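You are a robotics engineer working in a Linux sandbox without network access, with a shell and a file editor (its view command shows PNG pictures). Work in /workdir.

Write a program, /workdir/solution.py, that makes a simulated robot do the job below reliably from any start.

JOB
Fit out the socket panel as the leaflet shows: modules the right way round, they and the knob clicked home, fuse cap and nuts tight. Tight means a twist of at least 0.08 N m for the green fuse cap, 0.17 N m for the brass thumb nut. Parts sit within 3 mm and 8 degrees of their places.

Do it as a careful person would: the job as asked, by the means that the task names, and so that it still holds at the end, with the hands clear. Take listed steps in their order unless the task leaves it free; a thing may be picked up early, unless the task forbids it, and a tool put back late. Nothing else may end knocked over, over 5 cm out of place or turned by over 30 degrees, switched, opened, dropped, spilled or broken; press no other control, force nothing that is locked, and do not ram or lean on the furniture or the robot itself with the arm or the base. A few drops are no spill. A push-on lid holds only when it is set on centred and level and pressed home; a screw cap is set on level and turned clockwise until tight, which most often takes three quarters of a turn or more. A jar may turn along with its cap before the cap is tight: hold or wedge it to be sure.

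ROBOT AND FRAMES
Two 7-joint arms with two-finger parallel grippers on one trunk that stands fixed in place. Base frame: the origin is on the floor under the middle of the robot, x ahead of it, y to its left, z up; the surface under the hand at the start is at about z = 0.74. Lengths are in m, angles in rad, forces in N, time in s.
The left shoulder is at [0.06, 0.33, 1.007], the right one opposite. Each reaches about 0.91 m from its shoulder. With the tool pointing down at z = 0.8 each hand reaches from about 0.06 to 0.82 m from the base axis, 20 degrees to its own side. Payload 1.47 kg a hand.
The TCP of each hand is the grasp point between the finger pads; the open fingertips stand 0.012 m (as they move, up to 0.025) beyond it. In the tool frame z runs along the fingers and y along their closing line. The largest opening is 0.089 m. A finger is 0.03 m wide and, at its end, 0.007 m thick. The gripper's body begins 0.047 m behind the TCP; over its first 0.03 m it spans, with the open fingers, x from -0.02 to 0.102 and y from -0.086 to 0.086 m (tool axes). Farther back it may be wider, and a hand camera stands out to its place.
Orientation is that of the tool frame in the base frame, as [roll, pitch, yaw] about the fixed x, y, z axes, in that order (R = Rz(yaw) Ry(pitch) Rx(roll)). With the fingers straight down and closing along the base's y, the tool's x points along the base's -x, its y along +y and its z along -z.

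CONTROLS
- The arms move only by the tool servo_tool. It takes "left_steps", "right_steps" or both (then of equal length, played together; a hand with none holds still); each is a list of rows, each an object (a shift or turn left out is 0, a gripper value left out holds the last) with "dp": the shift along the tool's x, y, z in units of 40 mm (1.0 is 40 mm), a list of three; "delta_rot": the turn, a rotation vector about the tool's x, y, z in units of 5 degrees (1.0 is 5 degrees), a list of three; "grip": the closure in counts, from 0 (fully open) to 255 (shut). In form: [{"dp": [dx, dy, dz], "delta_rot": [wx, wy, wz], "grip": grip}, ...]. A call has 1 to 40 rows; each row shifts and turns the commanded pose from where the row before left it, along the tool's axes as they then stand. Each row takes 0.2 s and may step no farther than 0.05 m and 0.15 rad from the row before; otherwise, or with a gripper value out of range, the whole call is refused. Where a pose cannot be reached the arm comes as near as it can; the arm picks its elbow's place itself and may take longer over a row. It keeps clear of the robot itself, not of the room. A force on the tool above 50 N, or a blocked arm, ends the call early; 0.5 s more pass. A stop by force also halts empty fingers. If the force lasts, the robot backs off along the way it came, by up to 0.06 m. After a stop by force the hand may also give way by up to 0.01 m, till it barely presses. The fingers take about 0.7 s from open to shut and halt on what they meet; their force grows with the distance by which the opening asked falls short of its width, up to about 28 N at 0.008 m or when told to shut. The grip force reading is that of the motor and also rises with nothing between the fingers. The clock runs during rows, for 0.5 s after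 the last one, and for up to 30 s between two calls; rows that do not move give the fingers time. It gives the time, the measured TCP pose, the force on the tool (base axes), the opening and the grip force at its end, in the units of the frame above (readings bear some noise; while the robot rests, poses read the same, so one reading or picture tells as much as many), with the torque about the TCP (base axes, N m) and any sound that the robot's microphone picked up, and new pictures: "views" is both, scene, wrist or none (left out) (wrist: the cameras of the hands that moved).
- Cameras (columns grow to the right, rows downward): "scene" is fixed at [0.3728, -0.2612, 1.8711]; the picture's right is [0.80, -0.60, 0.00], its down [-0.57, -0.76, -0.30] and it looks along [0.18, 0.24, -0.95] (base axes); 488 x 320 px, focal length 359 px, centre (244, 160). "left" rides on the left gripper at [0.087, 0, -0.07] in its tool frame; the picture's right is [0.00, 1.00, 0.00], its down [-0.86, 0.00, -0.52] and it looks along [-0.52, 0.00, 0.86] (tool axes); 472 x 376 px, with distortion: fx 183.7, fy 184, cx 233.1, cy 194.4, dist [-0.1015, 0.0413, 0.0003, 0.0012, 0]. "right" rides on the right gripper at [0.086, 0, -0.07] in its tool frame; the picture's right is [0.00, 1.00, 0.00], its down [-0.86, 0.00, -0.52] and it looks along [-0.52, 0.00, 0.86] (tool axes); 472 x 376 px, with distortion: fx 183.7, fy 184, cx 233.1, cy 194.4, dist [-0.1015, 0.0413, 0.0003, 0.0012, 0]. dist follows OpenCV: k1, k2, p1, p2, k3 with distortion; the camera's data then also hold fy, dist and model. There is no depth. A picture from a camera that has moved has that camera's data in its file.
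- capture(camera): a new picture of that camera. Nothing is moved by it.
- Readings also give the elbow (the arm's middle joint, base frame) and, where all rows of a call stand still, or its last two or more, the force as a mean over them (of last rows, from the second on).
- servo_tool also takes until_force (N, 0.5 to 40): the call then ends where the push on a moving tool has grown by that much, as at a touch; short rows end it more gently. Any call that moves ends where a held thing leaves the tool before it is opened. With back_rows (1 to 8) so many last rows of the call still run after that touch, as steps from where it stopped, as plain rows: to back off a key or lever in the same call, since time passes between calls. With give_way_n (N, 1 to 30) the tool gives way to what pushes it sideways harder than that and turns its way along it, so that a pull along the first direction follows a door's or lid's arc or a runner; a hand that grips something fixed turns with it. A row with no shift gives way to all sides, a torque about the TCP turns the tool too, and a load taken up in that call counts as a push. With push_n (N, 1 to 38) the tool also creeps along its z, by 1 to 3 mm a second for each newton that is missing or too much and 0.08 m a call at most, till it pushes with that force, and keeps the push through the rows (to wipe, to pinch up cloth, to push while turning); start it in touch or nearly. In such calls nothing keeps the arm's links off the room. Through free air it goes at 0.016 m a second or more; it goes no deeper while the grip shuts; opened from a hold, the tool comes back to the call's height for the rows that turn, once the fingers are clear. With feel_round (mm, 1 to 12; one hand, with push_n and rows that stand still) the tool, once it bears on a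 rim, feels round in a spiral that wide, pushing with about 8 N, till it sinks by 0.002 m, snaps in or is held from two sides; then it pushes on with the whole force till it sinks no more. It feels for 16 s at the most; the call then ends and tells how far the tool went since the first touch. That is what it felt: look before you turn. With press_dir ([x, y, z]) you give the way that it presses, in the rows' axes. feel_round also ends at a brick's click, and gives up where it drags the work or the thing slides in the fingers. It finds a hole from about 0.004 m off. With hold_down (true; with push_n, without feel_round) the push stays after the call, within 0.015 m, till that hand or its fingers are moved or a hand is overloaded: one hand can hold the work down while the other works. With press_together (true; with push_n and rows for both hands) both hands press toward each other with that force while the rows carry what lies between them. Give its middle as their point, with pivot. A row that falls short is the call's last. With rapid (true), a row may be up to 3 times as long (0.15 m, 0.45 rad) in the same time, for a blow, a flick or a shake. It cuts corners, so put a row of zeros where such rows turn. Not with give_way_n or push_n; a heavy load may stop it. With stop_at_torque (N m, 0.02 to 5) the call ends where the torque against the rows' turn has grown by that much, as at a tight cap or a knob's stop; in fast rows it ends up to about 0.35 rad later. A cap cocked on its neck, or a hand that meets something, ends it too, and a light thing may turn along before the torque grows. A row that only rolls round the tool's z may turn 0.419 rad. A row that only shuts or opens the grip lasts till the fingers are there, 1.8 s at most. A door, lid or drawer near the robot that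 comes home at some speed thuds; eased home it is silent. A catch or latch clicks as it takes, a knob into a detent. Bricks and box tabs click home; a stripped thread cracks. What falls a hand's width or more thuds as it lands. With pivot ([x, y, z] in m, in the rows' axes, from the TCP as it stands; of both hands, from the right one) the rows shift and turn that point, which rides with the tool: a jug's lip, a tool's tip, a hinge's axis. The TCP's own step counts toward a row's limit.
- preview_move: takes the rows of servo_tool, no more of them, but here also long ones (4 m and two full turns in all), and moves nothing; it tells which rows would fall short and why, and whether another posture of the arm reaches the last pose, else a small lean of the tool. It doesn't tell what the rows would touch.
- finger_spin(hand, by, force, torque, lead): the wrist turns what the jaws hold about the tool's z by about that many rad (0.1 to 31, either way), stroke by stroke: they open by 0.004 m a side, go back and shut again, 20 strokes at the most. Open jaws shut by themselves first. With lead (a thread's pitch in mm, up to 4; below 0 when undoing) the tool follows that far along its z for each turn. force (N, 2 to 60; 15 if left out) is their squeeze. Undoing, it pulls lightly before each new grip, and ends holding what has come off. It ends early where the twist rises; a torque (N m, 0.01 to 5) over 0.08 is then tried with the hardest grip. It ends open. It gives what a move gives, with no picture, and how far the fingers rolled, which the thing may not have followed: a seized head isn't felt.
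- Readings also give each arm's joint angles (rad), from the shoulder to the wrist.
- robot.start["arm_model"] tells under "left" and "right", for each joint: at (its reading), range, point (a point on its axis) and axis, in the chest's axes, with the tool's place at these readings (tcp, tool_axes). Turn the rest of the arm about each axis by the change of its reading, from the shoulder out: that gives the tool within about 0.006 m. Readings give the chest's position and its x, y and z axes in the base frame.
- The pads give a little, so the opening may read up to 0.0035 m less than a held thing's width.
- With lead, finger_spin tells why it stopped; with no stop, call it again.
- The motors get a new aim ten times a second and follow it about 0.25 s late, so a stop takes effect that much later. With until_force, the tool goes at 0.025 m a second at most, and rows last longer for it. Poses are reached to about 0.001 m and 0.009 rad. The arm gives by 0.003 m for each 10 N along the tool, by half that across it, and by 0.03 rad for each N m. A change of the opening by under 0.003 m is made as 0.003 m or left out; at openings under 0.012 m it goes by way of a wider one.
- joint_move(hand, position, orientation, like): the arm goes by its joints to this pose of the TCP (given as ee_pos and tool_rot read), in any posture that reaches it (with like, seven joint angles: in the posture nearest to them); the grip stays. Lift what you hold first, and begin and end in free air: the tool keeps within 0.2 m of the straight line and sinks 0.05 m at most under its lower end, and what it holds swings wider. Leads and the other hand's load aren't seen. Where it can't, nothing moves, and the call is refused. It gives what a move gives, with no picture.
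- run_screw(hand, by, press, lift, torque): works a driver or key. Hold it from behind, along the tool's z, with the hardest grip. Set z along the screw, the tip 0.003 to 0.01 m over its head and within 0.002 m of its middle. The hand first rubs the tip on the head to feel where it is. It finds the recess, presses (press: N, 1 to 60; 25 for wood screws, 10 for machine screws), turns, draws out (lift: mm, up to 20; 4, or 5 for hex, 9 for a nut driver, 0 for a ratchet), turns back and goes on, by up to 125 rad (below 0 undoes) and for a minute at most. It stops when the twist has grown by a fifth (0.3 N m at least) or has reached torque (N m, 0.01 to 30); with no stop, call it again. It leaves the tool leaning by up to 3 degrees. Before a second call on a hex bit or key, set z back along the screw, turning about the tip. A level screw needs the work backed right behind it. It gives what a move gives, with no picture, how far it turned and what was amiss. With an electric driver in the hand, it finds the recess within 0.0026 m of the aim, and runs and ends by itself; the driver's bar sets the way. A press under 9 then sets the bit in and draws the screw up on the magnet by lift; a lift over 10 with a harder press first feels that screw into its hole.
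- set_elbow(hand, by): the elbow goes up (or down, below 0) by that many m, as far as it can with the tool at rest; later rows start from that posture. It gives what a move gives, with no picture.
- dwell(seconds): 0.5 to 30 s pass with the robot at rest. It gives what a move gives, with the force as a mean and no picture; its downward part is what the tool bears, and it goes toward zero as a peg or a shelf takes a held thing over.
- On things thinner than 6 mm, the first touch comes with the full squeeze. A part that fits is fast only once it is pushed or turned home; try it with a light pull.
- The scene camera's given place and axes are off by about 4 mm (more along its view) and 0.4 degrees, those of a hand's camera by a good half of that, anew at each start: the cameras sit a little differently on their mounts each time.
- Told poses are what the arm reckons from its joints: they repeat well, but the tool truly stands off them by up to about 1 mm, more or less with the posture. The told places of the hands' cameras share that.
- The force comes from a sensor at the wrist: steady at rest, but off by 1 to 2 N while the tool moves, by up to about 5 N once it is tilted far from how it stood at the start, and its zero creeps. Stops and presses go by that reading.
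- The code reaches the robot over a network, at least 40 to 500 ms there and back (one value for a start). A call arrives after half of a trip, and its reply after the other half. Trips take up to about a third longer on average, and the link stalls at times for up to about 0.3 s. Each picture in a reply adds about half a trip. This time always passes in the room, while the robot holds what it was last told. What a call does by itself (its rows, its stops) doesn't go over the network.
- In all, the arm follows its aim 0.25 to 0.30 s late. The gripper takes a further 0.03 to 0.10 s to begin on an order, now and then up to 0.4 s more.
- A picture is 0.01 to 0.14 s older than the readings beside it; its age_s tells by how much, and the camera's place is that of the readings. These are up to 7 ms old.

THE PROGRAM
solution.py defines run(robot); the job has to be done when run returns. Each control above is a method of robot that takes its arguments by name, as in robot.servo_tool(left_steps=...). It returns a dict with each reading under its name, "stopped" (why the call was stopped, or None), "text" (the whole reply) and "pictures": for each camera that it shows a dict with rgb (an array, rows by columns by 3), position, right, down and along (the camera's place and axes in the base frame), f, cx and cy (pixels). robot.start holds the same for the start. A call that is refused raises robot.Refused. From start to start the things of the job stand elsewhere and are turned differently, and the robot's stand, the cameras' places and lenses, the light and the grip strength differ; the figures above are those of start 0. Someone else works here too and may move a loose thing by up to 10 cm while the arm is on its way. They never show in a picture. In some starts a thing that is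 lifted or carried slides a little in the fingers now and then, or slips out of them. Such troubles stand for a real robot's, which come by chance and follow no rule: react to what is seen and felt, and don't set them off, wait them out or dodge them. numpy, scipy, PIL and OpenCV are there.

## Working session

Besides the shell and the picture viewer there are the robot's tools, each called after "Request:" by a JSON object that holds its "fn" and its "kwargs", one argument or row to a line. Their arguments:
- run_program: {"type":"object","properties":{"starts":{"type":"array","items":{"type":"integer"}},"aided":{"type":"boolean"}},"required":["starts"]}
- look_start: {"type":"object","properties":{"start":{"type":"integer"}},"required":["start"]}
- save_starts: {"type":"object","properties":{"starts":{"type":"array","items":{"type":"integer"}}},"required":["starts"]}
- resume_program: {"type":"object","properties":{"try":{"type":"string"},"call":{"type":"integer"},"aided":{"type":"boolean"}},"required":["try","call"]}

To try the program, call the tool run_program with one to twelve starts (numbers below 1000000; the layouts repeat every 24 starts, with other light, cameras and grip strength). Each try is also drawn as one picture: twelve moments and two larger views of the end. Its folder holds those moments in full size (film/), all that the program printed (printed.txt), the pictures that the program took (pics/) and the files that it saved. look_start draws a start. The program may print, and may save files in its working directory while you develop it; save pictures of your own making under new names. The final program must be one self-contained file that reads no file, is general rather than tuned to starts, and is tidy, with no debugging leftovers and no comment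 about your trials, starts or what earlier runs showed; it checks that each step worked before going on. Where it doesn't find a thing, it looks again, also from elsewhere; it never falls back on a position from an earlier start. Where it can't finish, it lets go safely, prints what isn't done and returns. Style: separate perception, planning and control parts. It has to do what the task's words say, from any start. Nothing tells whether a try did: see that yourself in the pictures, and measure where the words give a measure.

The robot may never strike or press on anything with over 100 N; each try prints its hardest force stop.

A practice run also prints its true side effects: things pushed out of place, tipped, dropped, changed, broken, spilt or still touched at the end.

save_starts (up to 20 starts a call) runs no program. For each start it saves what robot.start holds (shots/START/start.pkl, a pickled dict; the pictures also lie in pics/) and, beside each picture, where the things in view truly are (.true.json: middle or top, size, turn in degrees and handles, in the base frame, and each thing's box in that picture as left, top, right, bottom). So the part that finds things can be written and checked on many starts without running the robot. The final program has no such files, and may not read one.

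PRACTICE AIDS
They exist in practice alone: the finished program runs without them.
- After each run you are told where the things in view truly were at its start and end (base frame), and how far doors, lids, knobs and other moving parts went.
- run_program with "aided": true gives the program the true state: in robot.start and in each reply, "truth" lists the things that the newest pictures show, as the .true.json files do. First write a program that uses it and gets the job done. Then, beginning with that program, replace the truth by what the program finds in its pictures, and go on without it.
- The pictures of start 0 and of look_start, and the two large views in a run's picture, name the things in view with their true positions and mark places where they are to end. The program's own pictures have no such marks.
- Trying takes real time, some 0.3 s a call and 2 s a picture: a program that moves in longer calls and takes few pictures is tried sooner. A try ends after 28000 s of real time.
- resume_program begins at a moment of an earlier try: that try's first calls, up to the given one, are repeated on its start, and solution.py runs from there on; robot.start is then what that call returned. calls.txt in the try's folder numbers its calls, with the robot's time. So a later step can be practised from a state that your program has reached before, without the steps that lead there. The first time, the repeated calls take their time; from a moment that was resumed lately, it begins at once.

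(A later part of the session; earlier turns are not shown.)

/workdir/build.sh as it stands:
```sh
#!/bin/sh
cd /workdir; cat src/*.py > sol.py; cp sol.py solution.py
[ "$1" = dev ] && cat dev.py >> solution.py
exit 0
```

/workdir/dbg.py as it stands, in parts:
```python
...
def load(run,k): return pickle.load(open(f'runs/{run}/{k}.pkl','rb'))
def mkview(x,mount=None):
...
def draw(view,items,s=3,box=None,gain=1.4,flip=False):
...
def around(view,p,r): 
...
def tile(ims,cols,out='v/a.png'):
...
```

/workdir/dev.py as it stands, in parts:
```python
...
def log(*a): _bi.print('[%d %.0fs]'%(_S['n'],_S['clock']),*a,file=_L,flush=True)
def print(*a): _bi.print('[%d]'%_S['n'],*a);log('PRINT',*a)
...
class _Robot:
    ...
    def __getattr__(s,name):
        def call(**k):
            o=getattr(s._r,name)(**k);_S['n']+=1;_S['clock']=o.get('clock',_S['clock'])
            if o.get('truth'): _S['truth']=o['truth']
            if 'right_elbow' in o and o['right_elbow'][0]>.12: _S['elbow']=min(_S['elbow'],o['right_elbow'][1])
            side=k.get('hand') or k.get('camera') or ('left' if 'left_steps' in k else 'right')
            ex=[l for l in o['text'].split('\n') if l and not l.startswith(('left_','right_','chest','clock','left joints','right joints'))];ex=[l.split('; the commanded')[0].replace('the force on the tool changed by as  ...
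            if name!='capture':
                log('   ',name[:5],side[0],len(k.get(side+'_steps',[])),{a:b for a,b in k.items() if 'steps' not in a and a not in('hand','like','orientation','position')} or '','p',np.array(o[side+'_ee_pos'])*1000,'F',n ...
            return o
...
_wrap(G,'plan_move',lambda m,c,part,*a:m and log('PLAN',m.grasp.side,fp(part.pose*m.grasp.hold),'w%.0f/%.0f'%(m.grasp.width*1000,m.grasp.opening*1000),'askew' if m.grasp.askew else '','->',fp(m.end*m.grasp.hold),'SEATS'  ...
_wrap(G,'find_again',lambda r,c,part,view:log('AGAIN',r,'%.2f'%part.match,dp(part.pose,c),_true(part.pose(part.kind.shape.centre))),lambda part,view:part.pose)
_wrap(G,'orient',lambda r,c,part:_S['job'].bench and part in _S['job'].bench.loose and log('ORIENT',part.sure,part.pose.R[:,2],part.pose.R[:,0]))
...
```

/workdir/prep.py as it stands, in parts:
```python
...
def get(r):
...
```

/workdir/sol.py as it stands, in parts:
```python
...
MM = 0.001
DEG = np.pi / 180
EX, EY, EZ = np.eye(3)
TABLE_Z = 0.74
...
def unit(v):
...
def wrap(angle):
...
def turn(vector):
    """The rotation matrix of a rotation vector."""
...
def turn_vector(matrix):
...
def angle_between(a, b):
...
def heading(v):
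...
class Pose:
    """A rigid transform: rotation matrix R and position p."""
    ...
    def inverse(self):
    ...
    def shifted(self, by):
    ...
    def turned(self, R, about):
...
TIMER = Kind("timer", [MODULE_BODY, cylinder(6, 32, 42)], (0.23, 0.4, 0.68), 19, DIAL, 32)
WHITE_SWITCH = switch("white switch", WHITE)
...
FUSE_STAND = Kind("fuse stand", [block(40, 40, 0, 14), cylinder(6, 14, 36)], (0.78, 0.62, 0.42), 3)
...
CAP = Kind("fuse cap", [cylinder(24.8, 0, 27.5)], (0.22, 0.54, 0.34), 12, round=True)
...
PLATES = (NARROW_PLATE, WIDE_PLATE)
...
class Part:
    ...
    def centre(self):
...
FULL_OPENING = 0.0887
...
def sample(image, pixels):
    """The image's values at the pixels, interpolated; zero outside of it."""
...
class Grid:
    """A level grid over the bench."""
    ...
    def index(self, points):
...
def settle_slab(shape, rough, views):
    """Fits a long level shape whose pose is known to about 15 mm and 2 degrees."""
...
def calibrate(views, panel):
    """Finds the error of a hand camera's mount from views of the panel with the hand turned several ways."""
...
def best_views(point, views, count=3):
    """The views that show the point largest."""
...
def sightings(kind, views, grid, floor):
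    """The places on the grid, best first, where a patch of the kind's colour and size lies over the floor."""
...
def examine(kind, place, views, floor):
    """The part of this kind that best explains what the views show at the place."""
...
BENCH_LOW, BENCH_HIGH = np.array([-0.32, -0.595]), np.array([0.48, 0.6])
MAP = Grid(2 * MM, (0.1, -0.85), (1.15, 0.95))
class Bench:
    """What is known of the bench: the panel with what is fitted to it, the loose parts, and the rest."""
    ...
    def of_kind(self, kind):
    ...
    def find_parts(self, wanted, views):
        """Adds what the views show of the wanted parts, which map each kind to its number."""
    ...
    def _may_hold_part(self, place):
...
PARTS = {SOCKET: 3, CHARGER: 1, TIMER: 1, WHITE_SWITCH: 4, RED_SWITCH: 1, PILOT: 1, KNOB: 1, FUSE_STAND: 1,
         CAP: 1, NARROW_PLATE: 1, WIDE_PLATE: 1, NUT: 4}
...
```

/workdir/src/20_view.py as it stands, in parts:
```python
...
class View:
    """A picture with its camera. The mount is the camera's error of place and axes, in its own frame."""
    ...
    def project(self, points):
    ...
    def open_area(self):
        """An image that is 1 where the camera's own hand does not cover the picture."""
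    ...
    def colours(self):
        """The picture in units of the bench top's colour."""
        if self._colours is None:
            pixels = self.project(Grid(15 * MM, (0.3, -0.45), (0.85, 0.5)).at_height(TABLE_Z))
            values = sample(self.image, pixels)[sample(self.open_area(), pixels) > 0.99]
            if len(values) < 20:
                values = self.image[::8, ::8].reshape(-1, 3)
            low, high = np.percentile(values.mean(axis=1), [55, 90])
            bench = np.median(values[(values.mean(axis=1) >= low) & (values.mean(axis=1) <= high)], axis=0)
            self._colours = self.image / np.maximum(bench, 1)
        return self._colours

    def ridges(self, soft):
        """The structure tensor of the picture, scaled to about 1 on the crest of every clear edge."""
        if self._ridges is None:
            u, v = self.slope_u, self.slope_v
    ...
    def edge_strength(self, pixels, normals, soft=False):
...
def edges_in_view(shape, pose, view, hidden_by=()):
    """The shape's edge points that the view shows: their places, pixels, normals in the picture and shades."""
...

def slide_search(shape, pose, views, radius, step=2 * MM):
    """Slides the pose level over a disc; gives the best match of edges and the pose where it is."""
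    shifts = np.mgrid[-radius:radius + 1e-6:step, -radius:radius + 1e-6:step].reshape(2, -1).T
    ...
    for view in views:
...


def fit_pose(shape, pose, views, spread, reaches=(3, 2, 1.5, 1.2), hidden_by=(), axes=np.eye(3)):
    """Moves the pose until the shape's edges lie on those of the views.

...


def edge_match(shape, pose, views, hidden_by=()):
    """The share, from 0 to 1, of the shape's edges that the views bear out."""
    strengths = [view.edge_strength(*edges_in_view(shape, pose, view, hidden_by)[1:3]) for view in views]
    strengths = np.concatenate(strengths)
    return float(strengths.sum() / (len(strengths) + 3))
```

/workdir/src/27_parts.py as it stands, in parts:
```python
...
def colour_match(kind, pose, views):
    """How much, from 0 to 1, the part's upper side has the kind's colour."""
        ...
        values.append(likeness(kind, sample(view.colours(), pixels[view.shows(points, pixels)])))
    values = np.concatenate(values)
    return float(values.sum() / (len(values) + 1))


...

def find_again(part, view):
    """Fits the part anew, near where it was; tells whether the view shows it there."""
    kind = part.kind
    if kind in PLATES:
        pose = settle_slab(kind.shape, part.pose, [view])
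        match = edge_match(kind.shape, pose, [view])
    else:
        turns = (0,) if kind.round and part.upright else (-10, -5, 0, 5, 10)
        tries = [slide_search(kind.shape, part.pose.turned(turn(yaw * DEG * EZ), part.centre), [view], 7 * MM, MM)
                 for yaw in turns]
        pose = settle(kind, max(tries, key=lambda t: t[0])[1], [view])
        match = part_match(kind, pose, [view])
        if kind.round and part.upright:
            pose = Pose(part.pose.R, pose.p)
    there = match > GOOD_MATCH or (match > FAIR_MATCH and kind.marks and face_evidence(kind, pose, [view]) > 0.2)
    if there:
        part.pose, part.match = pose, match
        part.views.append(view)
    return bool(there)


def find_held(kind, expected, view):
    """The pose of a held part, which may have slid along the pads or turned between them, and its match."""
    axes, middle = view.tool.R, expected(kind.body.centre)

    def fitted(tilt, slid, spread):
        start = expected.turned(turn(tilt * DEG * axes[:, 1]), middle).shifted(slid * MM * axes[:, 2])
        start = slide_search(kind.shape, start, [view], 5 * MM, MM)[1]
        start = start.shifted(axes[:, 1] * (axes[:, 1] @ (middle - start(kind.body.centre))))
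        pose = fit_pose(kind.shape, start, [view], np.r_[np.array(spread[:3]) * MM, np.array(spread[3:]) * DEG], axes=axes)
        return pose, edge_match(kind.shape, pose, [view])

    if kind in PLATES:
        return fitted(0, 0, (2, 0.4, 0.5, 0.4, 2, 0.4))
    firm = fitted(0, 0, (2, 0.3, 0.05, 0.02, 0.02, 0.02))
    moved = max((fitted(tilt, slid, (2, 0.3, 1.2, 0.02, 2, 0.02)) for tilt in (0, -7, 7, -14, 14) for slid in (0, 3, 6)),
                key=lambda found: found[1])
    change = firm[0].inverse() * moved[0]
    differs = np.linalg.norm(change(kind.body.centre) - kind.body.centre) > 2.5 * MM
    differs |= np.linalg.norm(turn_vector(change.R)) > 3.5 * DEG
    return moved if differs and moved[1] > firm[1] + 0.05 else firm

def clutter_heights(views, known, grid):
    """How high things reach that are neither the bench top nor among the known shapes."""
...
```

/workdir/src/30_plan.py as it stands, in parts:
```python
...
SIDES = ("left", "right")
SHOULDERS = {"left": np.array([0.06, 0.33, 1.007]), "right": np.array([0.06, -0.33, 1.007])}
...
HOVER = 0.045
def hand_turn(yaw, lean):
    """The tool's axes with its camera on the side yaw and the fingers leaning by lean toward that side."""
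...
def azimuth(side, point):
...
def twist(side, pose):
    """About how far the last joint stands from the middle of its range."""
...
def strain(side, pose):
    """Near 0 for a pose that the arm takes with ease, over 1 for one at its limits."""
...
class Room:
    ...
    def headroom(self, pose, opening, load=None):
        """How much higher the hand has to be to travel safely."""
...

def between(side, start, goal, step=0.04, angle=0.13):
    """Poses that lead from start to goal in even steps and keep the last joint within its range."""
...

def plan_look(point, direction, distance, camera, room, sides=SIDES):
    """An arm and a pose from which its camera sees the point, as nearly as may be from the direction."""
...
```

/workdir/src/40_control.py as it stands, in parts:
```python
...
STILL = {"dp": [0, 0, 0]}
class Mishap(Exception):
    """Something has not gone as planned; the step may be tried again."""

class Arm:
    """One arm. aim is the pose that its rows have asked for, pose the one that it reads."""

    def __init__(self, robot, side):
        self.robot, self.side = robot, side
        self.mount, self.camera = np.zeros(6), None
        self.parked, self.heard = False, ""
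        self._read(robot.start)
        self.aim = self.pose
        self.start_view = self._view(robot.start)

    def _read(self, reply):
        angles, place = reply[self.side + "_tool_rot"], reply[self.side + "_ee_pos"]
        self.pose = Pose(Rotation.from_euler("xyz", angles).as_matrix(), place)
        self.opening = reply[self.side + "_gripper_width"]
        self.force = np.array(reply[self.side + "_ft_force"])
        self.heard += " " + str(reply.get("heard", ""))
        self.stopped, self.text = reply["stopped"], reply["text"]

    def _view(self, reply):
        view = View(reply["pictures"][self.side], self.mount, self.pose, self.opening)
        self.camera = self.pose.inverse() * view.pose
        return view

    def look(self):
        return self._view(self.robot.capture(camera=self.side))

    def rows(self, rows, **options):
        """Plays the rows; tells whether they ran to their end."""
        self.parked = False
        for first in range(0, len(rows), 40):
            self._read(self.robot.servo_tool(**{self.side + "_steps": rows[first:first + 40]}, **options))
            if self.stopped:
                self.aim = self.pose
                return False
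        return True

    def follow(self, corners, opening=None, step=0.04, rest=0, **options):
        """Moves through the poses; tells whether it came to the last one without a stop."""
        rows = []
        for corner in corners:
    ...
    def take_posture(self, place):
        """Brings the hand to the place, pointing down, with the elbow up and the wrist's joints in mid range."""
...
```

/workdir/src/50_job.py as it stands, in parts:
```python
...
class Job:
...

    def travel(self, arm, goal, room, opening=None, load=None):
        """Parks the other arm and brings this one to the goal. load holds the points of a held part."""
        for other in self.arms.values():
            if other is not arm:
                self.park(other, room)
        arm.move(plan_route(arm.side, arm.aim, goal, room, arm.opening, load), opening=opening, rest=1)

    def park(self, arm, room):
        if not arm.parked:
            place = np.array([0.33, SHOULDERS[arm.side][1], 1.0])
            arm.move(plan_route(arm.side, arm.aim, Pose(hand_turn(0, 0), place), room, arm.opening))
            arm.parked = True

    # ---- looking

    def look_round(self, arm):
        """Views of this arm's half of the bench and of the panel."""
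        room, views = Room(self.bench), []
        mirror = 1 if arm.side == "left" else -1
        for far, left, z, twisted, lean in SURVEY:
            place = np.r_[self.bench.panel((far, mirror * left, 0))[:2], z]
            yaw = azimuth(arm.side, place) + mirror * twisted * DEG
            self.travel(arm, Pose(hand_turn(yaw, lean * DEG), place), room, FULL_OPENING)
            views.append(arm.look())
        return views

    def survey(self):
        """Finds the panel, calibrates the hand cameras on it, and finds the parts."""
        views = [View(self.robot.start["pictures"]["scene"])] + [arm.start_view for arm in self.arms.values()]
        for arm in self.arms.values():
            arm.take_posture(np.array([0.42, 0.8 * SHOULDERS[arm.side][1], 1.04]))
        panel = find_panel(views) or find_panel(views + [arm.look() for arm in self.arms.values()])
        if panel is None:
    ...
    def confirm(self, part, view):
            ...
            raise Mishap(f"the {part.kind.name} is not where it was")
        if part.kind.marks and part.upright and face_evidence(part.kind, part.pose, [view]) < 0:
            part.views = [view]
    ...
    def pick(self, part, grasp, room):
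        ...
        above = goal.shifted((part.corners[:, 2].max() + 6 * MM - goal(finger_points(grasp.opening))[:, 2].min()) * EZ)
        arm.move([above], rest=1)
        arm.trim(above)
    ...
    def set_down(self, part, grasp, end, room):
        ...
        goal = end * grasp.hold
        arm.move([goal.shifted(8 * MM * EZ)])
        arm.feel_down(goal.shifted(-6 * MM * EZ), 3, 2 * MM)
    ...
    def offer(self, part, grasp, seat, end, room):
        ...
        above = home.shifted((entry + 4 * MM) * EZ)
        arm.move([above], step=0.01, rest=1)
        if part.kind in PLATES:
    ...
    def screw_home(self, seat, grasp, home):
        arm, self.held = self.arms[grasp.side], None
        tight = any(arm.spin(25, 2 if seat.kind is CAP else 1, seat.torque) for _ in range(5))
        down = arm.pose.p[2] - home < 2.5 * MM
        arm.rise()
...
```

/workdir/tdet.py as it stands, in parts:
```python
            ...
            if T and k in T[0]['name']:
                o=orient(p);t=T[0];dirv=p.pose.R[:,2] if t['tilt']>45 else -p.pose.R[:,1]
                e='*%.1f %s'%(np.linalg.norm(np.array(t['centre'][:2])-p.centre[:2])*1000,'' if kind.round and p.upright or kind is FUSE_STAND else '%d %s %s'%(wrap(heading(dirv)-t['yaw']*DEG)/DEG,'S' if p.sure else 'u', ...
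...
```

```bash
cd /workdir; cat > ed.py <<'E'
def sub(f,a,b,n=1):
    f='src/'+f if not f.startswith(('src','dev')) else f
    s=open(f).read();assert s.count(a)>=1,(f,a);open(f,'w').write(s.replace(a,b,n))
def cut(f,a,b,new):
    f='src/'+f if not f.startswith(('src','dev')) else f
    s=open(f).read();i=s.index(a);j=s.index(b,i) if b else len(s);open(f,'w').write(s[:i]+new+s[j:])
E
python - <<'E'
from ed import *
cut('30_plan.py','def between(','def plan_look(','''class Chain:
    """The joints of an arm, as the robot describes them at its start."""

    def __init__(self, start, side, tool):
        model = start["arm_model"][side]
        chest = Pose(np.transpose(start["chest axes"]), start["chest position"])
        self.side, self.tool = side, tool
        self.points, self.axes = chest(model["point"]), unit(model["axis"]) @ chest.R.T
        self.zero = np.array(model["at"])
        self.low, self.high = np.transpose(model["range"]) + [[0.12], [-0.12]]

    def follow(self, joints):
        """The tool's pose at these joint angles, and its rates of shift and turn with each of them."""
        link, points, axes = Pose(), [], []
        for point, axis, angle in zip(self.points, self.axes, joints - self.zero):
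            points.append(link(point))
            axes.append(link.R @ axis)
            link = link * Pose().turned(turn(angle * axis), point)
        tool = link * self.tool
        return tool, np.hstack([np.cross(axes, tool.p - np.array(points)), axes]).T

    def settle(self, pose, joints, wanted, weights):
        """The joint angles for the pose that lie nearest to the wanted ones, and how badly they do."""
        scale = np.array([300, 300, 300, 100, 100, 100])

        def misfit(q):
            tool = self.follow(q)[0]
            return np.r_[scale * np.r_[tool.p - pose.p, turn_vector(tool.R @ pose.R.T)], weights * (q - wanted)]

        found = least_squares(misfit, np.clip(joints, self.low, self.high), bounds=(self.low, self.high),
                              jac=lambda q: np.vstack([scale[:, None] * self.follow(q)[1], np.diag(weights)]),
                              ftol=1e-4, max_nfev=60)
        return found.x, found.cost

    def posture(self, pose, near=None):
        """The joint angles for the pose with the elbow straight up and the wrist's joints far from their ends."""
        sense = -self.axes[0, 2]
        guess = np.array([-sense * azimuth(self.side, pose.p), 0.5, 0, 1.8, 0, 1, sense * twist(self.side, pose)])
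        guesses = [guess + bend * np.eye(7)[4] for bend in (0, -1.2, 1.2)] if near is None else [near]
        weights = np.array([0.01, 0.01, 1, 0.01, 0.35, 0.01, 0.12])
        return min((self.settle(pose, q, np.zeros(7), weights) for q in guesses), key=lambda found: found[1])[0]


def plan_route(chain, joints, start, goal, room, opening, load=None):
    """A way from start to goal: how far to rise first, and the poses and postures to swing through then.

    The last of these poses lies straight over the goal.
    """
    heights = np.array([0, 0.012, 0.025, 0.04, 0.06, 0.09, 0.13])
    final = chain.posture(goal)
    firsts = [chain.settle(start.shifted(h * EZ), joints, joints, np.full(7, 0.3))[0] for h in heights]
    lasts = [chain.posture(goal.shifted(h * EZ), final) for h in heights]

    def shortfall(a, b):
        steps = np.linspace(a, b, int(np.abs(b - a).max() / (6 * DEG) + np.abs(b - a)[:4].max() / (3 * DEG)) + 2)
        return max(0.0, *(room.headroom(chain.follow(q)[0], opening, load) for q in steps))

    best = np.inf, None
    for i, j in sorted(np.ndindex(len(heights), len(heights)), key=lambda ij: heights[list(ij)].sum()):
        if heights[i] + heights[j] >= best[0]:
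            break
        cost = heights[i] + heights[j] + 50 * shortfall(firsts[i], lasts[j])
        if cost < best[0]:
            best = cost, (heights[i], [(goal.shifted(heights[j] * EZ), lasts[j])])
    if best[0] > 0.3:
        middle = Pose(hand_turn(0, 0), (0.47, 0.5 * SHOULDERS[chain.side][1], 1.0))
        over = chain.posture(middle)
        cost = 0.3 + 50 * (shortfall(firsts[-2], over) + shortfall(over, lasts[-2]))
        if cost < best[0]:
            best = cost, (heights[-2], [(middle, over), (goal.shifted(heights[-2] * EZ), lasts[-2])])
    return best[1] if best[0] < 1 else None


''')
cut('40_control.py','class Arm:',None,'''class Arm:
    """One arm. aim is the pose that it has been asked for, pose the one that it reads."""

    def __init__(self, robot, side):
        self.robot, self.side = robot, side
        self.mount, self.camera = np.zeros(6), None
        self.parked, self.heard = False, ""
        self._read(robot.start)
        self.aim = self.pose
        self.chain = Chain(robot.start, side, self.pose)
        self.start_view = self._view(robot.start)

    def _read(self, reply):
        angles, place = reply[self.side + "_tool_rot"], reply[self.side + "_ee_pos"]
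        self.pose = Pose(Rotation.from_euler("xyz", angles).as_matrix(), place)
        self.joints = np.array(reply[self.side + "_joint angles"])
        self.opening = reply[self.side + "_gripper_width"]
        self.force = np.array(reply[self.side + "_ft_force"])
        self.torque = np.array(reply[self.side + "_ft_torque"])
        self.heard += " " + str(reply.get("heard", ""))
        self.stopped, self.text = reply["stopped"], reply["text"]
        self.parked = False
        if self.stopped:
            self.aim = self.pose

    def _view(self, reply):
        view = View(reply["pictures"][self.side], self.mount, self.pose, self.opening)
        self.camera = self.pose.inverse() * view.pose
        return view

    def _stop(self):
        return Mishap(f"the {self.side} arm was {self.stopped.split(';')[0]}")

    def look(self):
        return self._view(self.robot.capture(camera=self.side))

    def rows(self, rows, **options):
        """Plays the rows; tells whether they ran to their end."""
        for first in range(0, len(rows), 40):
            self._read(self.robot.servo_tool(**{self.side + "_steps": rows[first:first + 40]}, **options))
            if self.stopped:
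                return False
        return True

    def go(self, goal, step=0.04, rest=0, **options):
        """Moves straight to the goal; tells whether it came there without a stop."""
        change = self.aim.inverse() * goal
        turning = turn_vector(change.R)
        count = int(max(np.linalg.norm(change.p) / step, np.linalg.norm(turning) / 0.13)) + 1
        rows = [{"dp": (turn(-k * turning / count) @ change.p / count / 0.04).tolist(),
                 "delta_rot": (turning / count / (5 * DEG)).tolist()} for k in range(count)]
        self.aim = goal
        return self.rows(rows + [STILL] * rest, **options)

    def move(self, goal, **options):
        if not self.go(goal, **options):
            raise self._stop()

    def rise(self, by=HOVER):
        self.move(self.aim.shifted(by * EZ), step=0.02)

    def swing(self, goal, joints):
        """Goes to the goal by the joints, to end in this posture. If something is in the way, it goes back."""
        def joint_move(pose, like):
            self.aim = pose
            self._read(self.robot.joint_move(hand=self.side, position=pose.p.tolist(), like=like.tolist(),
                                             orientation=Rotation.from_matrix(pose.R).as_euler("xyz").tolist()))

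        before = self.pose, self.joints
        try:
            joint_move(goal, joints)
            if self.stopped:
                stop = self._stop()
                if "left the tool" not in self.stopped:
                    joint_move(*before)
                raise stop
        except self.robot.Refused as refusal:
            self.aim = self.pose
            raise Mishap(f"the {self.side} arm refused a move: {refusal}") from None

    def trim(self, goal, shift=1.3 * MM, angle=0.7 * DEG, tries=2):
        """Takes out what the arm stands off the goal."""
        def off_by(most_shift, most_angle):
            return (np.linalg.norm((self.pose.p - goal.p) * (1, 1, 0.5)) > most_shift
                    or np.linalg.norm(turn_vector(self.pose.R.T @ goal.R)) > most_angle)

        for _ in range(tries):
            if off_by(shift, angle):
                self.aim = self.pose
                self.move(goal, rest=1)
        if off_by(4 * MM, 3 * DEG):
            self.aim = self.pose
            raise Mishap(f"the {self.side} arm falls short of its goal")

    def feel_down(self, goal, force=4, step=4 * MM):
        """Goes to the goal unless it touches something first; tells whether it did touch."""
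        if self.go(goal, step=step, until_force=force):
            return False
        if "force" not in self.stopped:
            raise self._stop()
        return True

    def _push(self, seconds, **options):
        down = self.pose.R.T @ -EZ
        self.rows([STILL] * round(seconds / 0.2), press_dir=down.round(4).tolist(), **options)
        self.aim = self.pose

    def feel_in(self, force, radius):
        """Feels round on a rim until the held part sinks in."""
        self._push(1, push_n=force, feel_round=radius)

    def press(self, force, seconds):
        """Presses down, giving way to all sides."""
        self._push(seconds, push_n=force, give_way_n=min(force, 2))

    def set_opening(self, opening):
        self.rows([{"grip": closure(opening)}])

    def spin(self, angle, lead, torque):
        """Screws the held part on; tells whether the twist has risen to the torque."""
        self._read(self.robot.finger_spin(hand=self.side, by=angle, lead=lead, torque=torque))
        self.aim = self.pose
        return "rose to the torque" in self.text


def closure(opening):
    return int(np.clip(round(255 * (1 - opening / FULL_OPENING)), 0, 255))
''')
cut('50_job.py','    def travel(','    # ---- looking','''    def travel(self, arm, goal, room, opening=None, load=None):
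        """Brings the arm to the goal, with the other one parked. load holds the points of a held part."""
        for other in self.arms.values():
            if other is not arm:
                self.park(other, room)
        self.route(arm, goal, room, opening, load)

    @staticmethod
    def route(arm, goal, room, opening=None, load=None):
        route = plan_route(arm.chain, arm.joints, arm.pose, goal, room, opening or arm.opening, load)
        if route is None:
            raise Mishap(f"there is no clear way for the {arm.side} arm")
        rise, swings = route
        if rise:
            arm.rise(rise)
        if opening and abs(opening - arm.opening) > 2 * MM:
            arm.set_opening(opening)
        for pose, joints in swings:
            arm.swing(pose, joints)
        if arm.aim.p[2] > goal.p[2]:
            arm.move(goal, rest=1)
        arm.trim(goal, 4 * MM, 3 * DEG, 1)

    def park(self, arm, room):
        if not arm.parked:
            self.route(arm, Pose(hand_turn(0, 0), (0.33, SHOULDERS[arm.side][1], 1.0)), room)
            arm.parked = True

''')
sub('50_job.py','''            arm.take_posture(np.array([0.42, 0.8 * SHOULDERS[arm.side][1], 1.04]))
''','''            place = np.array([0.42, 0.8 * SHOULDERS[arm.side][1], 1.04])
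            towards = azimuth(arm.side, place)
            arm.move(Pose(turn(wrap(towards - azimuth(arm.side, arm.aim.p)) * EZ) @ arm.aim.R, place))
            ready = Pose(hand_turn(towards, 0), place)
            arm.swing(ready, arm.chain.posture(ready))
''')
sub('50_job.py','arm.move([above], rest=1)','arm.move(above, rest=1)')
sub('50_job.py','arm.move([above], step','arm.move(above, step')
sub('50_job.py','arm.move([goal.shifted(8 * MM * EZ)])','arm.move(goal.shifted(8 * MM * EZ))')
sub('50_job.py','''        tight = any(arm.spin(25, 2 if seat.kind is CAP else 1, seat.torque) for _ in range(5))
''','''        for _ in range(5):
            tight = arm.spin(25, 2 if seat.kind is CAP else 1, seat.torque)
            if tight or arm.opening < 0.5 * grasp.width:
                break
''')
# perception
sub('20_view.py','''            self._colours = self.image / np.maximum(bench, 1)
''','''            colours = self.image / np.maximum(bench, 1)
            light = colours.mean(axis=2)
            bare = (np.ptp(colours, axis=2) < 0.13 * light) & (light > 0.6) & (light < 1.12) & (self.open_area() > 0)
            share, shade = (cv2.GaussianBlur(np.float32(a), (0, 0), 20) for a in (bare, bare * light))
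            self._colours = colours * ((share + 0.1) / (shade + 0.095))[..., None]
''')
sub('20_view.py','''"""The picture in units of the bench top's colour."""''','''"""The picture in units of the bench top's colour, with the soft shadows on it taken out."""''')
cut('27_parts.py','def find_again','def clutter_heights','''def find_again(part, view):
    """Fits the part anew, near where it was; tells whether the view shows it there."""
    kind = part.kind
    if kind in PLATES:
        pose = settle_slab(kind.shape, part.pose, [view])
        there = edge_match(kind.shape, pose, [view]) > 0.4
    else:
        turns = (0,) if kind.round and part.upright else (-12, -6, 0, 6, 12)
        tries = [slide_search(kind.body, part.pose.turned(turn(yaw * DEG * EZ), part.centre), [view], 20 * MM, 1.2 * MM)
                 for yaw in turns]
        pose = settle(kind, max(tries, key=lambda t: t[0])[1], [view])
        there = edge_match(kind.body, pose, [view]) > 0.42 and colour_match(kind, pose, [view]) > 0.08
        if kind.round and part.upright:
            pose = Pose(part.pose.R, pose.p)
    if there:
        part.pose = pose
        part.views.append(view)
    return there


def find_held(kind, expected, view):
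    """The pose of a held part, which may have slid along the pads or turned between them, and its match."""
    axes, middle = view.tool.R, expected(kind.body.centre)

    def fitted(start, shifts, turns):
        start = slide_search(kind.shape, start, [view], 8 * MM, MM, axes[:, :1].T)[1]
        pose = fit_pose(kind.shape, start, [view], np.r_[np.multiply(shifts, MM), np.multiply(turns, DEG)], axes=axes)
        return pose, edge_match(kind.shape, pose, [view])

    if kind in PLATES:
        return fitted(expected, (2, 0.4, 0.5), (0.4, 2, 0.4))
    pose, match = fitted(expected, (2, 0.3, 0.01), (0.01, 0.01, 0.01))
    tilted = max((fitted(expected.turned(turn(tilt * DEG * axes[:, 1]), middle), (2, 0.3, 0.01), (0.01, 2, 0.01))
                  for tilt in (-15, -10, -5, 5, 10, 15)), key=lambda found: found[1])
    if tilted[1] > match + 0.08 and angle_between(tilted[0].R[:, 2], pose.R[:, 2]) > 4 * DEG:
        return tilted
    aside = axes[:, 0] @ (pose(kind.body.centre) - middle)
    if aside > 2.5 * MM:  # a part that has slid toward the fingertips shows in the same place
        sight = unit(middle - view.eye)
        pose = pose.shifted(-aside * sight / (sight @ axes[:, 0]))
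    return pose, match


''')
cut('20_view.py','def slide_search','def fit_pose','''def slide_search(shape, pose, views, radius, step=2 * MM, ways=(EX, EY)):
    """Slides the pose along the ways, by up to radius; gives the best match of edges and the pose where it is."""
    shifts = np.mgrid[(slice(-radius, radius + 1e-6, step),) * len(ways)].reshape(len(ways), -1).T
    shifts = shifts[np.linalg.norm(shifts, axis=1) <= radius * 1.1]
    total, count = np.zeros(len(shifts)), 3
    for view in views:
        points, pixels, normals, _ = edges_in_view(shape, pose, view)
        if len(points):
            rate = np.stack([view.project(points + MM * way) - pixels for way in ways]) / MM
            total += view.edge_strength(pixels + np.tensordot(shifts, rate, 1), normals, soft=True).sum(axis=1)
            count += len(points)
    return total.max() / count, pose.shifted(shifts[total.argmax()] @ np.array(ways))


''')
sub('20_view.py','''    strengths = np.concatenate(strengths)
''','''    strengths = np.concatenate(strengths + [[]])
''')
sub('27_parts.py','''    values = np.concatenate(values)
''','''    values = np.concatenate(values + [[]])
''')
sub('50_job.py','''        if part.kind.marks and part.upright and face''','''        if np.linalg.norm(part.pose.p - before.p) > 7 * MM:
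            part.views, part.sure = [view], part.kind in PLATES
            raise Mishap(f"the {part.kind.name} has been moved")
        if part.kind.marks and part.upright and face''')
sub('dev.py',"'%.2f'%part.match,dp","'%.2f/%.2f'%(edge_match(part.kind.body,part.pose,[view]),colour_match(part.kind,part.pose,[view])),dp")
sub('dev.py',"if a not in('hand'" if False else "'right joints'))]","'right joints','hardest','stops so far'))]")
sub('dev.py',"""            o=getattr(s._r,name)(**k);""","""            o=getattr(s._r,name)(**k)
            if name=='joint_move' and np.abs(np.array(o[k['hand']+'_joint angles'])-k['like']).max()>.15: log('POSTURE-DIFF',np.degrees(k['like']).round())
            """)
E
./build.sh dev; sed -i 's/o=orient(p);/orient(p);o=[];/' tdet.py
cat > t2.py <<'E'
from dbg import *
import time
s=pickle.load(open('shots/0/start.pkl','rb'))
for side in SIDES:
    c=Chain(s,side,Pose(Rotation.from_euler('xyz',s[side+'_tool_rot']).as_matrix(),s[side+'_ee_pos']));m=1 if side=='left' else -1
    for p,y,l in (((.42,.264*m,1.04),-10*m,0),((.6,.05*m,.85),90,0),((.6,.05*m,.85),-90,0),((.347,.018*m,.766),-105*m,72),((.396,-.02*m,.766),75*m,72),((.377,-.08*m,.77),170,-18),((.88,.3*m,.77),0,40),((.6,.33*m,.9),0,30),((.6,.33*m,.9),20,35),((.6,.33*m,.8),159,0)):
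        P=Pose(hand_turn(y*DEG,l*DEG),p);t=time.time();q=c.posture(P);T=c.follow(q)[0]
        print(side,p,y,l,np.degrees(q).round(),'err %.1f %.2f'%(np.linalg.norm(T.p-P.p)*1000,np.linalg.norm(turn_vector(T.R@P.R.T))/DEG),'strain %.2f'%strain(side,P),'%.0fms'%((time.time()-t)*1000))
E
python t2.py; python tdet.py 008_start0 008_start1 008_start5 008_start3 | cut -c1-170
```

```text
left (0.42, 0.264, 1.04) -10 0 [ 10. -22.   0. 127.  -0.  75.   0.] err 0.0 0.00 strain 0.04 32ms
left (0.6, 0.05, 0.85) 90 0 [ 28.  33.  -1.  90.   0.  56. 117.] err 0.0 0.00 strain 0.06 20ms
left (0.6, 0.05, 0.85) -90 0 [ 27.  33.   0.  91.  -0.  56. -62.] err 0.0 0.00 strain 0.03 24ms
left (0.347, 0.018, 0.766) -105 72 [  15.   31.    3.  137.   88.   71. -167.] err 0.0 0.00 strain 0.02 54ms
left (0.396, -0.02, 0.766) 75 72 [ 68.  67.  -4.  64. -37. 109. 148.] err 0.0 0.00 strain 0.08 29ms
left (0.377, -0.08, 0.77) 170 -18 [  56.   23.   -3.  127.  -35.   20. -105.] err 0.0 0.00 strain 0.10 41ms
left (0.88, 0.3, 0.77) 0 40 [ 3. 68. -1. 62. -3. 10.  6.] err 0.0 0.00 strain 0.04 18ms
left (0.6, 0.33, 0.9) 0 30 [  0.   5.  -0. 137.  -0.   9.   0.] err 0.0 0.00 strain 0.00 20ms
left (0.6, 0.33, 0.9) 20 35 [ -0.   5.  -1. 134. -55.  13.  69.] err 0.0 0.00 strain 0.00 22ms
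left (0.6, 0.33, 0.8) 159 0 [  1.  26.  -1. 111.   1.  43. 159.] err 0.0 0.00 strain 0.09 20ms
right (0.42, -0.264, 1.04) 10 0 [ 10. -22.   0. 127.  -0.  75.   0.] err 0.0 0.00 strain 0.04 24ms
right (0.6, -0.05, 0.85) 90 0 [ 27.  33.   0.  91.  -0.  56. -62.] err 0.0 0.00 strain 0.03 23ms
right (0.6, -0.05, 0.85) -90 0 [ 28.  33.  -1.  91.   0.  56. 117.] err 0.0 0.00 strain 0.06 19ms
right (0.347, -0.018, 0.766) 105 72 [  15.   31.    3.  137.   88.   71. -167.] err 0.0 0.00 strain 0.02 53ms
right (0.396, 0.02, 0.766) -75 72 [ 68.  67.  -4.  65. -37. 109. 148.] err 0.0 0.00 strain 0.08 27ms
right (0.377, 0.08, 0.77) 170 -18 [ 58.  24.  -2. 123. -33.  29. -85.] err 0.0 0.00 strain 0.09 41ms
right (0.88, -0.3, 0.77) 0 40 [ 3. 68. -1. 62. -3. 10.  6.] err 0.0 0.00 strain 0.04 17ms
right (0.6, -0.33, 0.9) 0 30 [ -0.   5.  -0. 137.  -0.   9.   0.] err 0.0 0.00 strain 0.00 20ms
right (0.6, -0.33, 0.9) 20 35 [  0.   5.   1. 134.  54.  13. -69.] err 0.0 0.00 strain 0.00 22ms
right (0.6, -0.33, 0.8) 159 0 [  -1.   26.    1.  112.   -1.   42. -159.] err 0.0 0.00 strain 0.09 20ms
008_start0
  socket 77 1.6s 0.29L(43,-22) | 0.21(31,-22) | 0.20L(29,-19) | 0.56*1.3 0 S  | 0.26(28,14) | 0.51*1.4 0 S  | 0.21(39,-8) | 0.27Lwhite sw
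  charger 13 1.0s 0.29*1.2 0 S  | 0.07(-18,-57) | 0.08(12,-58) | 0.07L(8,-57) | 0.07(3,-58) | 0.16(3,47) | 0.07L(-11,-57) | 0.11L(11,47)
  timer 5 0.7s 0.42*1.1 0 S  | 0.19L(3,50) | 0.09(19,55) | 0.15L(11,50) | 0.10L(12,55)
  white switch 122 1.2s 0.56L*2.7 -179 u  | 0.27(31,-23) | 0.54L*1.8 0 u  | 0.51L*0.3 1 u  | 0.26L(30,-19) | 0.31(44,-22) | 0.34white so | 0.23(37,-23)
  red switch 1 0.4s 0.54*1.5 1 S 
  pilot light 6 0.6s 0.45L*0.8 0 u  | 0.22L(22,-35) | 0.25Lbrass th | 0.10L(41,0) | 0.21L(29,-39) | 0.18L(31,-30)
  timer knob 7 0.6s 0.56*1.4  | 0.26(-4,56) | 0.17L(7,-41) | 0.12L(0,23) | 0.11(32,-4) | 0.08(35,-2) | 0.10L(20,16)
  fuse stand 25 0.6s 0.53(15,30) | 0.10(15,12) | 0.14(15,-7) | 0.11(16,0) | 0.13(35,-15) | 0.12(41,-18) | 0.12(35,-3) | 0.12(36,-12)
  fuse cap 1 0.3s 0.59*1.1 
  thumb nut 6 0.5s 0.56*1.2  | 0.40(22,-36) | 0.41(30,-39) | 0.40(32,-30) | 0.16Lamber pi | 0.02L(42,0)
008_start1
  socket 64 1.5s 0.18L(44,-11) | 0.26(31,10) | 0.24white sw | 0.16L(31,-20) | 0.29L(43,-26) | 0.21Lwhite sw | 0.56*0.6 0 S  | 0.22L(32,-26)
  charger 17 0.8s 0.09L(8,-58) | 0.38*1.0 0 S  | 0.18(3,46) | 0.09(-16,-58) | 0.11L(-21,-57) | 0.09(-7,-58) | 0.09(-12,-58) | 0.10(15,-58)
  timer 5 0.7s 0.49*0.5 0 S  | 0.19L(12,51) | 0.16L(2,49) | 0.08(19,55) | 0.10L(12,56)
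  white switch 91 1.1s 0.57L*1.4 20 u  | 0.60L*2.5 0 u  | 0.27(31,11) | 0.23L(43,-10) | 0.32L(31,-21) | 0.30L(32,-21) | 0.26L(31,-26) | 0.26(34,-28)
  red switch 1 0.4s 0.44L*1.4 179 u 
  pilot light 7 0.7s 0.36L*1.6 0 S  | 0.25L(15,-33) | 0.22L(22,-34) | 0.24L(18,-25) | 0.20L(12,-25) | 0.08L(44,-4) | 0.04L(41,7)
  timer knob 13 0.7s 0.61*0.9  | 0.24L(0,-46) | 0.25(-4,56) | 0.17L(5,-31) | 0.13(35,-8) | 0.10L(36,-5) | 0.07(40,-10) | 0.08L(19,56)
  fuse stand 22 0.7s 0.57*1.4  | 0.13(18,10) | 0.14(18,-9) | 0.11(18,-1) | 0.12(18,8) | 0.11(18,-5) | 0.13(39,-16) | 0.16(37,-20)
  fuse cap 1 0.3s 0.62*1.0 
  thumb nut 5 0.5s 0.42(22,-34) | 0.58(18,-24) | 0.57(15,-33) | 0.51(11,-26) | 0.19Lamber pi
008_start5
  socket 64 1.7s 0.55*0.1 0 S  | 0.31L(45,-23) | 0.20(31,-23) | 0.56*0.2 0 S  | 0.21L(30,-10) | 0.24(30,13) | 0.18L(43,12) | 0.51*0.6 0 S 
  charger 16 1.0s 0.30*0.8 0 S  | 0.17L(3,47) | 0.10(14,-58) | 0.09L(-19,-58) | 0.12(12,47) | 0.10(10,-58) | 0.08(2,-58) | 0.08(6,-58)
  timer 5 0.8s 0.35*0.4 0 u  | 0.19L(3,50) | 0.14L(11,50) | 0.08(19,55) | 0.13L(12,56)
  white switch 102 1.2s 0.32Lwhite so | 0.56L*2.1 0 u  | 0.28L(31,-23) | 0.36white so | 0.30(44,-23) | 0.51L*1.6 0 u  | 0.25L(40,-24) | 0.28white so
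  red switch 1 0.4s 0.54*2.2 0 S 
  pilot light 6 0.6s 0.52L*2.2 -1 u  | 0.29L(17,-33) | 0.27L(23,-33) | 0.26Lbrass th | 0.28L(23,-27) | 0.10(42,0)
  timer knob 13 0.7s 0.55*1.3  | 0.21L(-4,55) | 0.13(21,14) | 0.13L(12,-43) | 0.13L(14,2) | 0.05L(22,56) | 0.12L(5,-23) | 0.14L(13,14)
  fuse stand 24 0.6s 0.51(20,26) | 0.17(18,-9) | 0.12(18,10) | 0.15(38,-16) | 0.11(18,-1) | 0.14(39,-12) | 0.11(18,7) | 0.15(39,-19)
  fuse cap 1 0.3s 0.50*2.2 
  thumb nut 6 0.6s 0.50(23,-27) | 0.47(24,-33) | 0.54(17,-33) | 0.45*0.4  | 0.24amber pi | 0.02L(44,-2)
008_start3
  socket 81 1.6s 0.19L(40,7) | 0.22(28,23) | 0.31L*11.8 -88 u  | 0.19L(34,14) | 0.21L(31,-1) | 0.25L*5.2 89 u  | 0.21(29,10) | 0.29L*3.8 -179 u 
  charger 12 0.8s 0.19*9.0 0 u  | 0.15(3,46) | 0.15(11,47) | 0.10(40,-57) | 0.06L(35,-58) | 0.07(27,-58) | 0.07(21,56)
  timer 6 0.8s 0.28L*4.6 -178 u  | 0.18L(2,49) | 0.09(19,55) | 0.17L(12,51) | 0.06(3,56) | 0.12L(14,56)
  white switch 124 0.8s 0.19L(40,7) | 0.27Lwhite so | 0.20(33,15) | 0.25L(29,22) | 0.21white so | 0.21(36,24) | 0.30L(30,-2) | 0.23white so
  red switch 1 0.4s 0.55*1.1 0 S 
  pilot light 10 0.7s 0.32L*1.0 -1 S  | 0.18L(21,-27) | 0.04L(25,-22) | 0.10L(31,-33) | 0.09L(30,-30) | 0.21L(18,-33) | 0.07L(39,9) | 0.10L(27,-25)
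  timer knob 13 0.6s 0.40*7.4  | 0.22L(-5,55) | 0.17grey cha | 0.18(0,22) | 0.10(33,3) | 0.05L(14,-10) | 0.09L(4,-34)
  fuse stand 20 0.6s 0.38*1.5  | 0.11(16,9) | 0.13(18,-11) | 0.13(17,0) | 0.13(18,-5) | 0.16(36,-7) | 0.14(37,3) | 0.13(37,8)
  fuse cap 1 0.3s 0.62*1.7 
  thumb nut 5 0.5s 0.40(18,-33) | 0.38(22,-27) | 0.33(28,-25) | 0.32(32,-32) | 0.19Lamber pi
```

```bash
cd /workdir; cat > tsur.py <<'E'
from prep import *
import time,sys,glob,json,os
NM={'socket':'socket','charger':'charger','timer':'timer module','white switch':'white switch','red switch':'red','pilot light':'pilot','timer knob':'knob','fuse stand':'cartridge','fuse cap':'cap','thumb nut':'nut','narrow plate':'narrow','wide plate':'wide'}
def survey(r):
    if r.startswith('008'):
        d=get(r);return [x['v'] for x in d['data'] if x['tag'] in('calib','survey')],d['panel']['left'],d['truth']
    X=[load(r,'v%03d'%k) for k in range(12)];m={}
    for k in range(12,400):
        if len(m)==2 or not os.path.exists(f'runs/{r}/v{k:03d}.pkl'): break
        x=load(r,'v%03d'%k);m[x['cam']]=x['mount'];P=Pose(*x['panel'])
    for side in SIDES:
        if side not in m: m[side]=calibrate([mkview(x) for x in X if x['cam']==side],P)[0]
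    T={}
    for x in X:
        for t in x['truth']: T[tuple(np.round(t['centre'],2))]=t
    return [mkview(x,m[x['cam']]) for x in X],P,list(T.values())
if __name__=='__main__':
  for r in sys.argv[1:]:
    vs,P,T=survey(r);b=Bench(P);t0=time.time();b.find_parts(dict(PARTS),vs);out=[]
    for p in b.loose:
        t=[t for t in T if NM[p.kind.name] in t['name'] and np.linalg.norm(np.array(t['centre'][:2])-p.centre[:2])<.006]
        bad=''
        if not t: bad='?'
        elif p.kind not in PLATES and p.kind is not FUSE_STAND:
            t=t[0];dirv=p.pose.R[:,2] if t['tilt']>45 else -p.pose.R[:,1]
            if (t['tilt']<45)!=p.upright or (not(p.kind.round and p.upright) and abs(wrap(heading(dirv)-t['yaw']*DEG))>6*DEG): bad='!!' if p.sure else '~'
        out.append('%s%.2f%s'%(p.kind.name[:2]+p.kind.name[-1],p.match,bad))
    print(r,len(b.loose),'%.0fs'%(time.time()-t0),' '.join(out),'MISSING',[k.name for k in PARTS if len(b.of_kind(k))<PARTS[k]])
E
R="008_start0 008_start1 008_start5 009_start0 012_start0"; python tsur.py $R; sed -i 's/self._colours = colours \* .*/self._colours = colours/' sol.py; python tsur.py $R; ./build.sh dev
```

```text
008_start0 19 15s nae0.61 fup0.59 sot0.58 whh0.56~ sot0.56 tib0.56 tht0.56 wie0.55 whh0.54 reh0.54 fud0.53? sot0.51 whh0.51 pit0.45 tir0.42 tht0.41? tht0.40? tht0.40? chr0.29 MISSING ['white switch']
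008_start1 20 15s nae0.67 wie0.65 fup0.62 tib0.61 whh0.60 tht0.58? tht0.57? fud0.57 whh0.57~ sot0.56 sot0.51 tht0.51? sot0.49 tir0.49 whh0.48 reh0.44~ whh0.44 tht0.42? chr0.38 pit0.36 MISSING []
008_start5 20 15s nae0.67 wie0.66 whh0.56 sot0.56 sot0.55 tib0.55 reh0.54 tht0.54? whh0.53 pit0.52 sot0.51 whh0.51 fud0.51? fup0.50 tht0.50? tht0.47? tht0.45 whh0.45 tir0.35 chr0.30 MISSING []
009_start0 19 13s nae0.66 wie0.63 tht0.59? whh0.58 whh0.55~ tht0.55 tib0.55 reh0.55 sot0.53 whh0.52~ sot0.52 fup0.52 sot0.52 fud0.51 tht0.51 tht0.50? pit0.46 whh0.46 chr0.28 MISSING ['timer']
012_start0 19 12s nae0.66 wie0.61 tht0.61? whh0.57 whh0.56~ tib0.56 reh0.55 tht0.55 sot0.54 whh0.53~ sot0.53 fup0.52 fud0.51 sot0.51 tht0.50 tht0.48? pit0.48 whh0.46 chr0.27 MISSING ['timer']
008_start0 19 14s fup0.62 nae0.61 tib0.59 reh0.59 fud0.58? whh0.56~ sot0.56 tht0.56 wie0.55 whh0.51 tir0.50 sot0.50 pit0.46 sot0.46 whh0.43 tht0.40? tht0.40? tht0.39? chr0.35 MISSING ['white switch']
008_start1 20 15s fup0.67 nae0.67 wie0.65 tib0.62 fud0.61 tht0.61? tht0.60? whh0.57 tht0.56? tir0.55 reh0.51~ whh0.47~ sot0.46 chr0.44 sot0.43 tht0.42? pit0.42 sot0.41 whh0.34 whh0.33 MISSING []
008_start5 20 14s nae0.67 wie0.66 tib0.58 tht0.57? reh0.57 fud0.57? pit0.54 whh0.53 tht0.53 sot0.51 sot0.51 fup0.50 tht0.50? whh0.49 sot0.47 tht0.46? tir0.46 whh0.45 whh0.41 chr0.34 MISSING []
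009_start0 20 14s nae0.66 wie0.63 tht0.60? tib0.59 tht0.57 reh0.57 whh0.56 fup0.54 fud0.52 whh0.51~ tht0.51 tht0.51? sot0.50 sot0.49 tir0.47 pit0.47 sot0.46 whh0.45~ whh0.41 chr0.33 MISSING []
012_start0 20 13s nae0.66 tht0.62? wie0.61 tib0.60 tht0.57 reh0.57 whh0.55 fup0.54 fud0.52 whh0.52~ sot0.50 tht0.50 tht0.49? sot0.49 pit0.49 tir0.47 whh0.45~ sot0.45 whh0.41 chr0.33 MISSING []
```

```bash
cd /workdir; cat > t1.py <<'E'
from tsur import *
vs,P,T=survey('008_start0');b=Bench(P);b.find_parts({WHITE_SWITCH:4},vs)
print([p.centre for p in b.loose]);ims=[]
grid = Grid(2.5 * MM, P.p[:2] + BENCH_LOW, P.p[:2] + BENCH_HIGH);H=b.heights();H=Bench(P).heights()
S=[s for s in sightings(WHITE_SWITCH,vs,grid,TABLE_Z) if H[MAP.index(s)]<s[2] and b._may_hold_part(s)]
for t in T:
    if 'white sw' in t['name']:
        c=np.array(t['centre']);d=[np.linalg.norm(s[:2]-c[:2]) for s in S];k=int(np.argmin(d));p=examine(WHITE_SWITCH,S[k],vs,TABLE_Z)
        print(c,k,d[k],p.match,p.centre)
        for v in best_views(c,vs,3): ims.append(draw(v,[],s=3,box=around(v,c,30)))
vs,P,T=survey('009_start0')
t=[t for t in T if 'timer m' in t['name']][0];c=np.array(t['centre']);p=examine(TIMER,c,vs,TABLE_Z);print(p.match)
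for v in best_views(c,vs,3):
    print(edge_match(TIMER.body,p.pose,[v]),colour_match(TIMER,p.pose,[v]),sample(v.colours(),v.project(p.pose(np.array([[.01,.0,.032],[-.012,0,.032]])))));ims.append(draw(v,[],s=3,box=around(v,c,30)))
tile(ims,6)
E
python t1.py
```

```text
[array([0.5854, 0.2173, 0.751 ]), array([0.5337, 0.3636, 0.751 ]), array([0.6098, 0.3488, 0.751 ]), array([ 0.4376, -0.2751,  0.756 ])]
[0.454 0.239 0.757] 23 0.00886841346696235 0.4488301630108161 [0.4543 0.2402 0.7555]
[0.532 0.363 0.751] 5 0.001404519338614971 0.542805768845736 [0.5336 0.3636 0.751 ]
[0.584 0.215 0.751] 0 0.0020443211484384213 0.5632020840777286 [0.5855 0.2174 0.751 ]
[0.61  0.349 0.751] 6 0.0017645654170632913 0.5135345419096838 [0.6098 0.3487 0.751 ]
0.3693095216241629
0.6102315379966359 0.23039913746442128 [[0.407  0.6155 1.0519]
 [0.4444 0.692  1.1265]]
0.6272917262846439 0.48660635683494496 [[0.2595 0.4985 0.8957]
 [0.3021 0.5597 0.9895]]
0.5970183293355311 0.301004838796092 [[0.3655 0.596  0.9863]
 [0.7612 0.7655 0.7733]]
```

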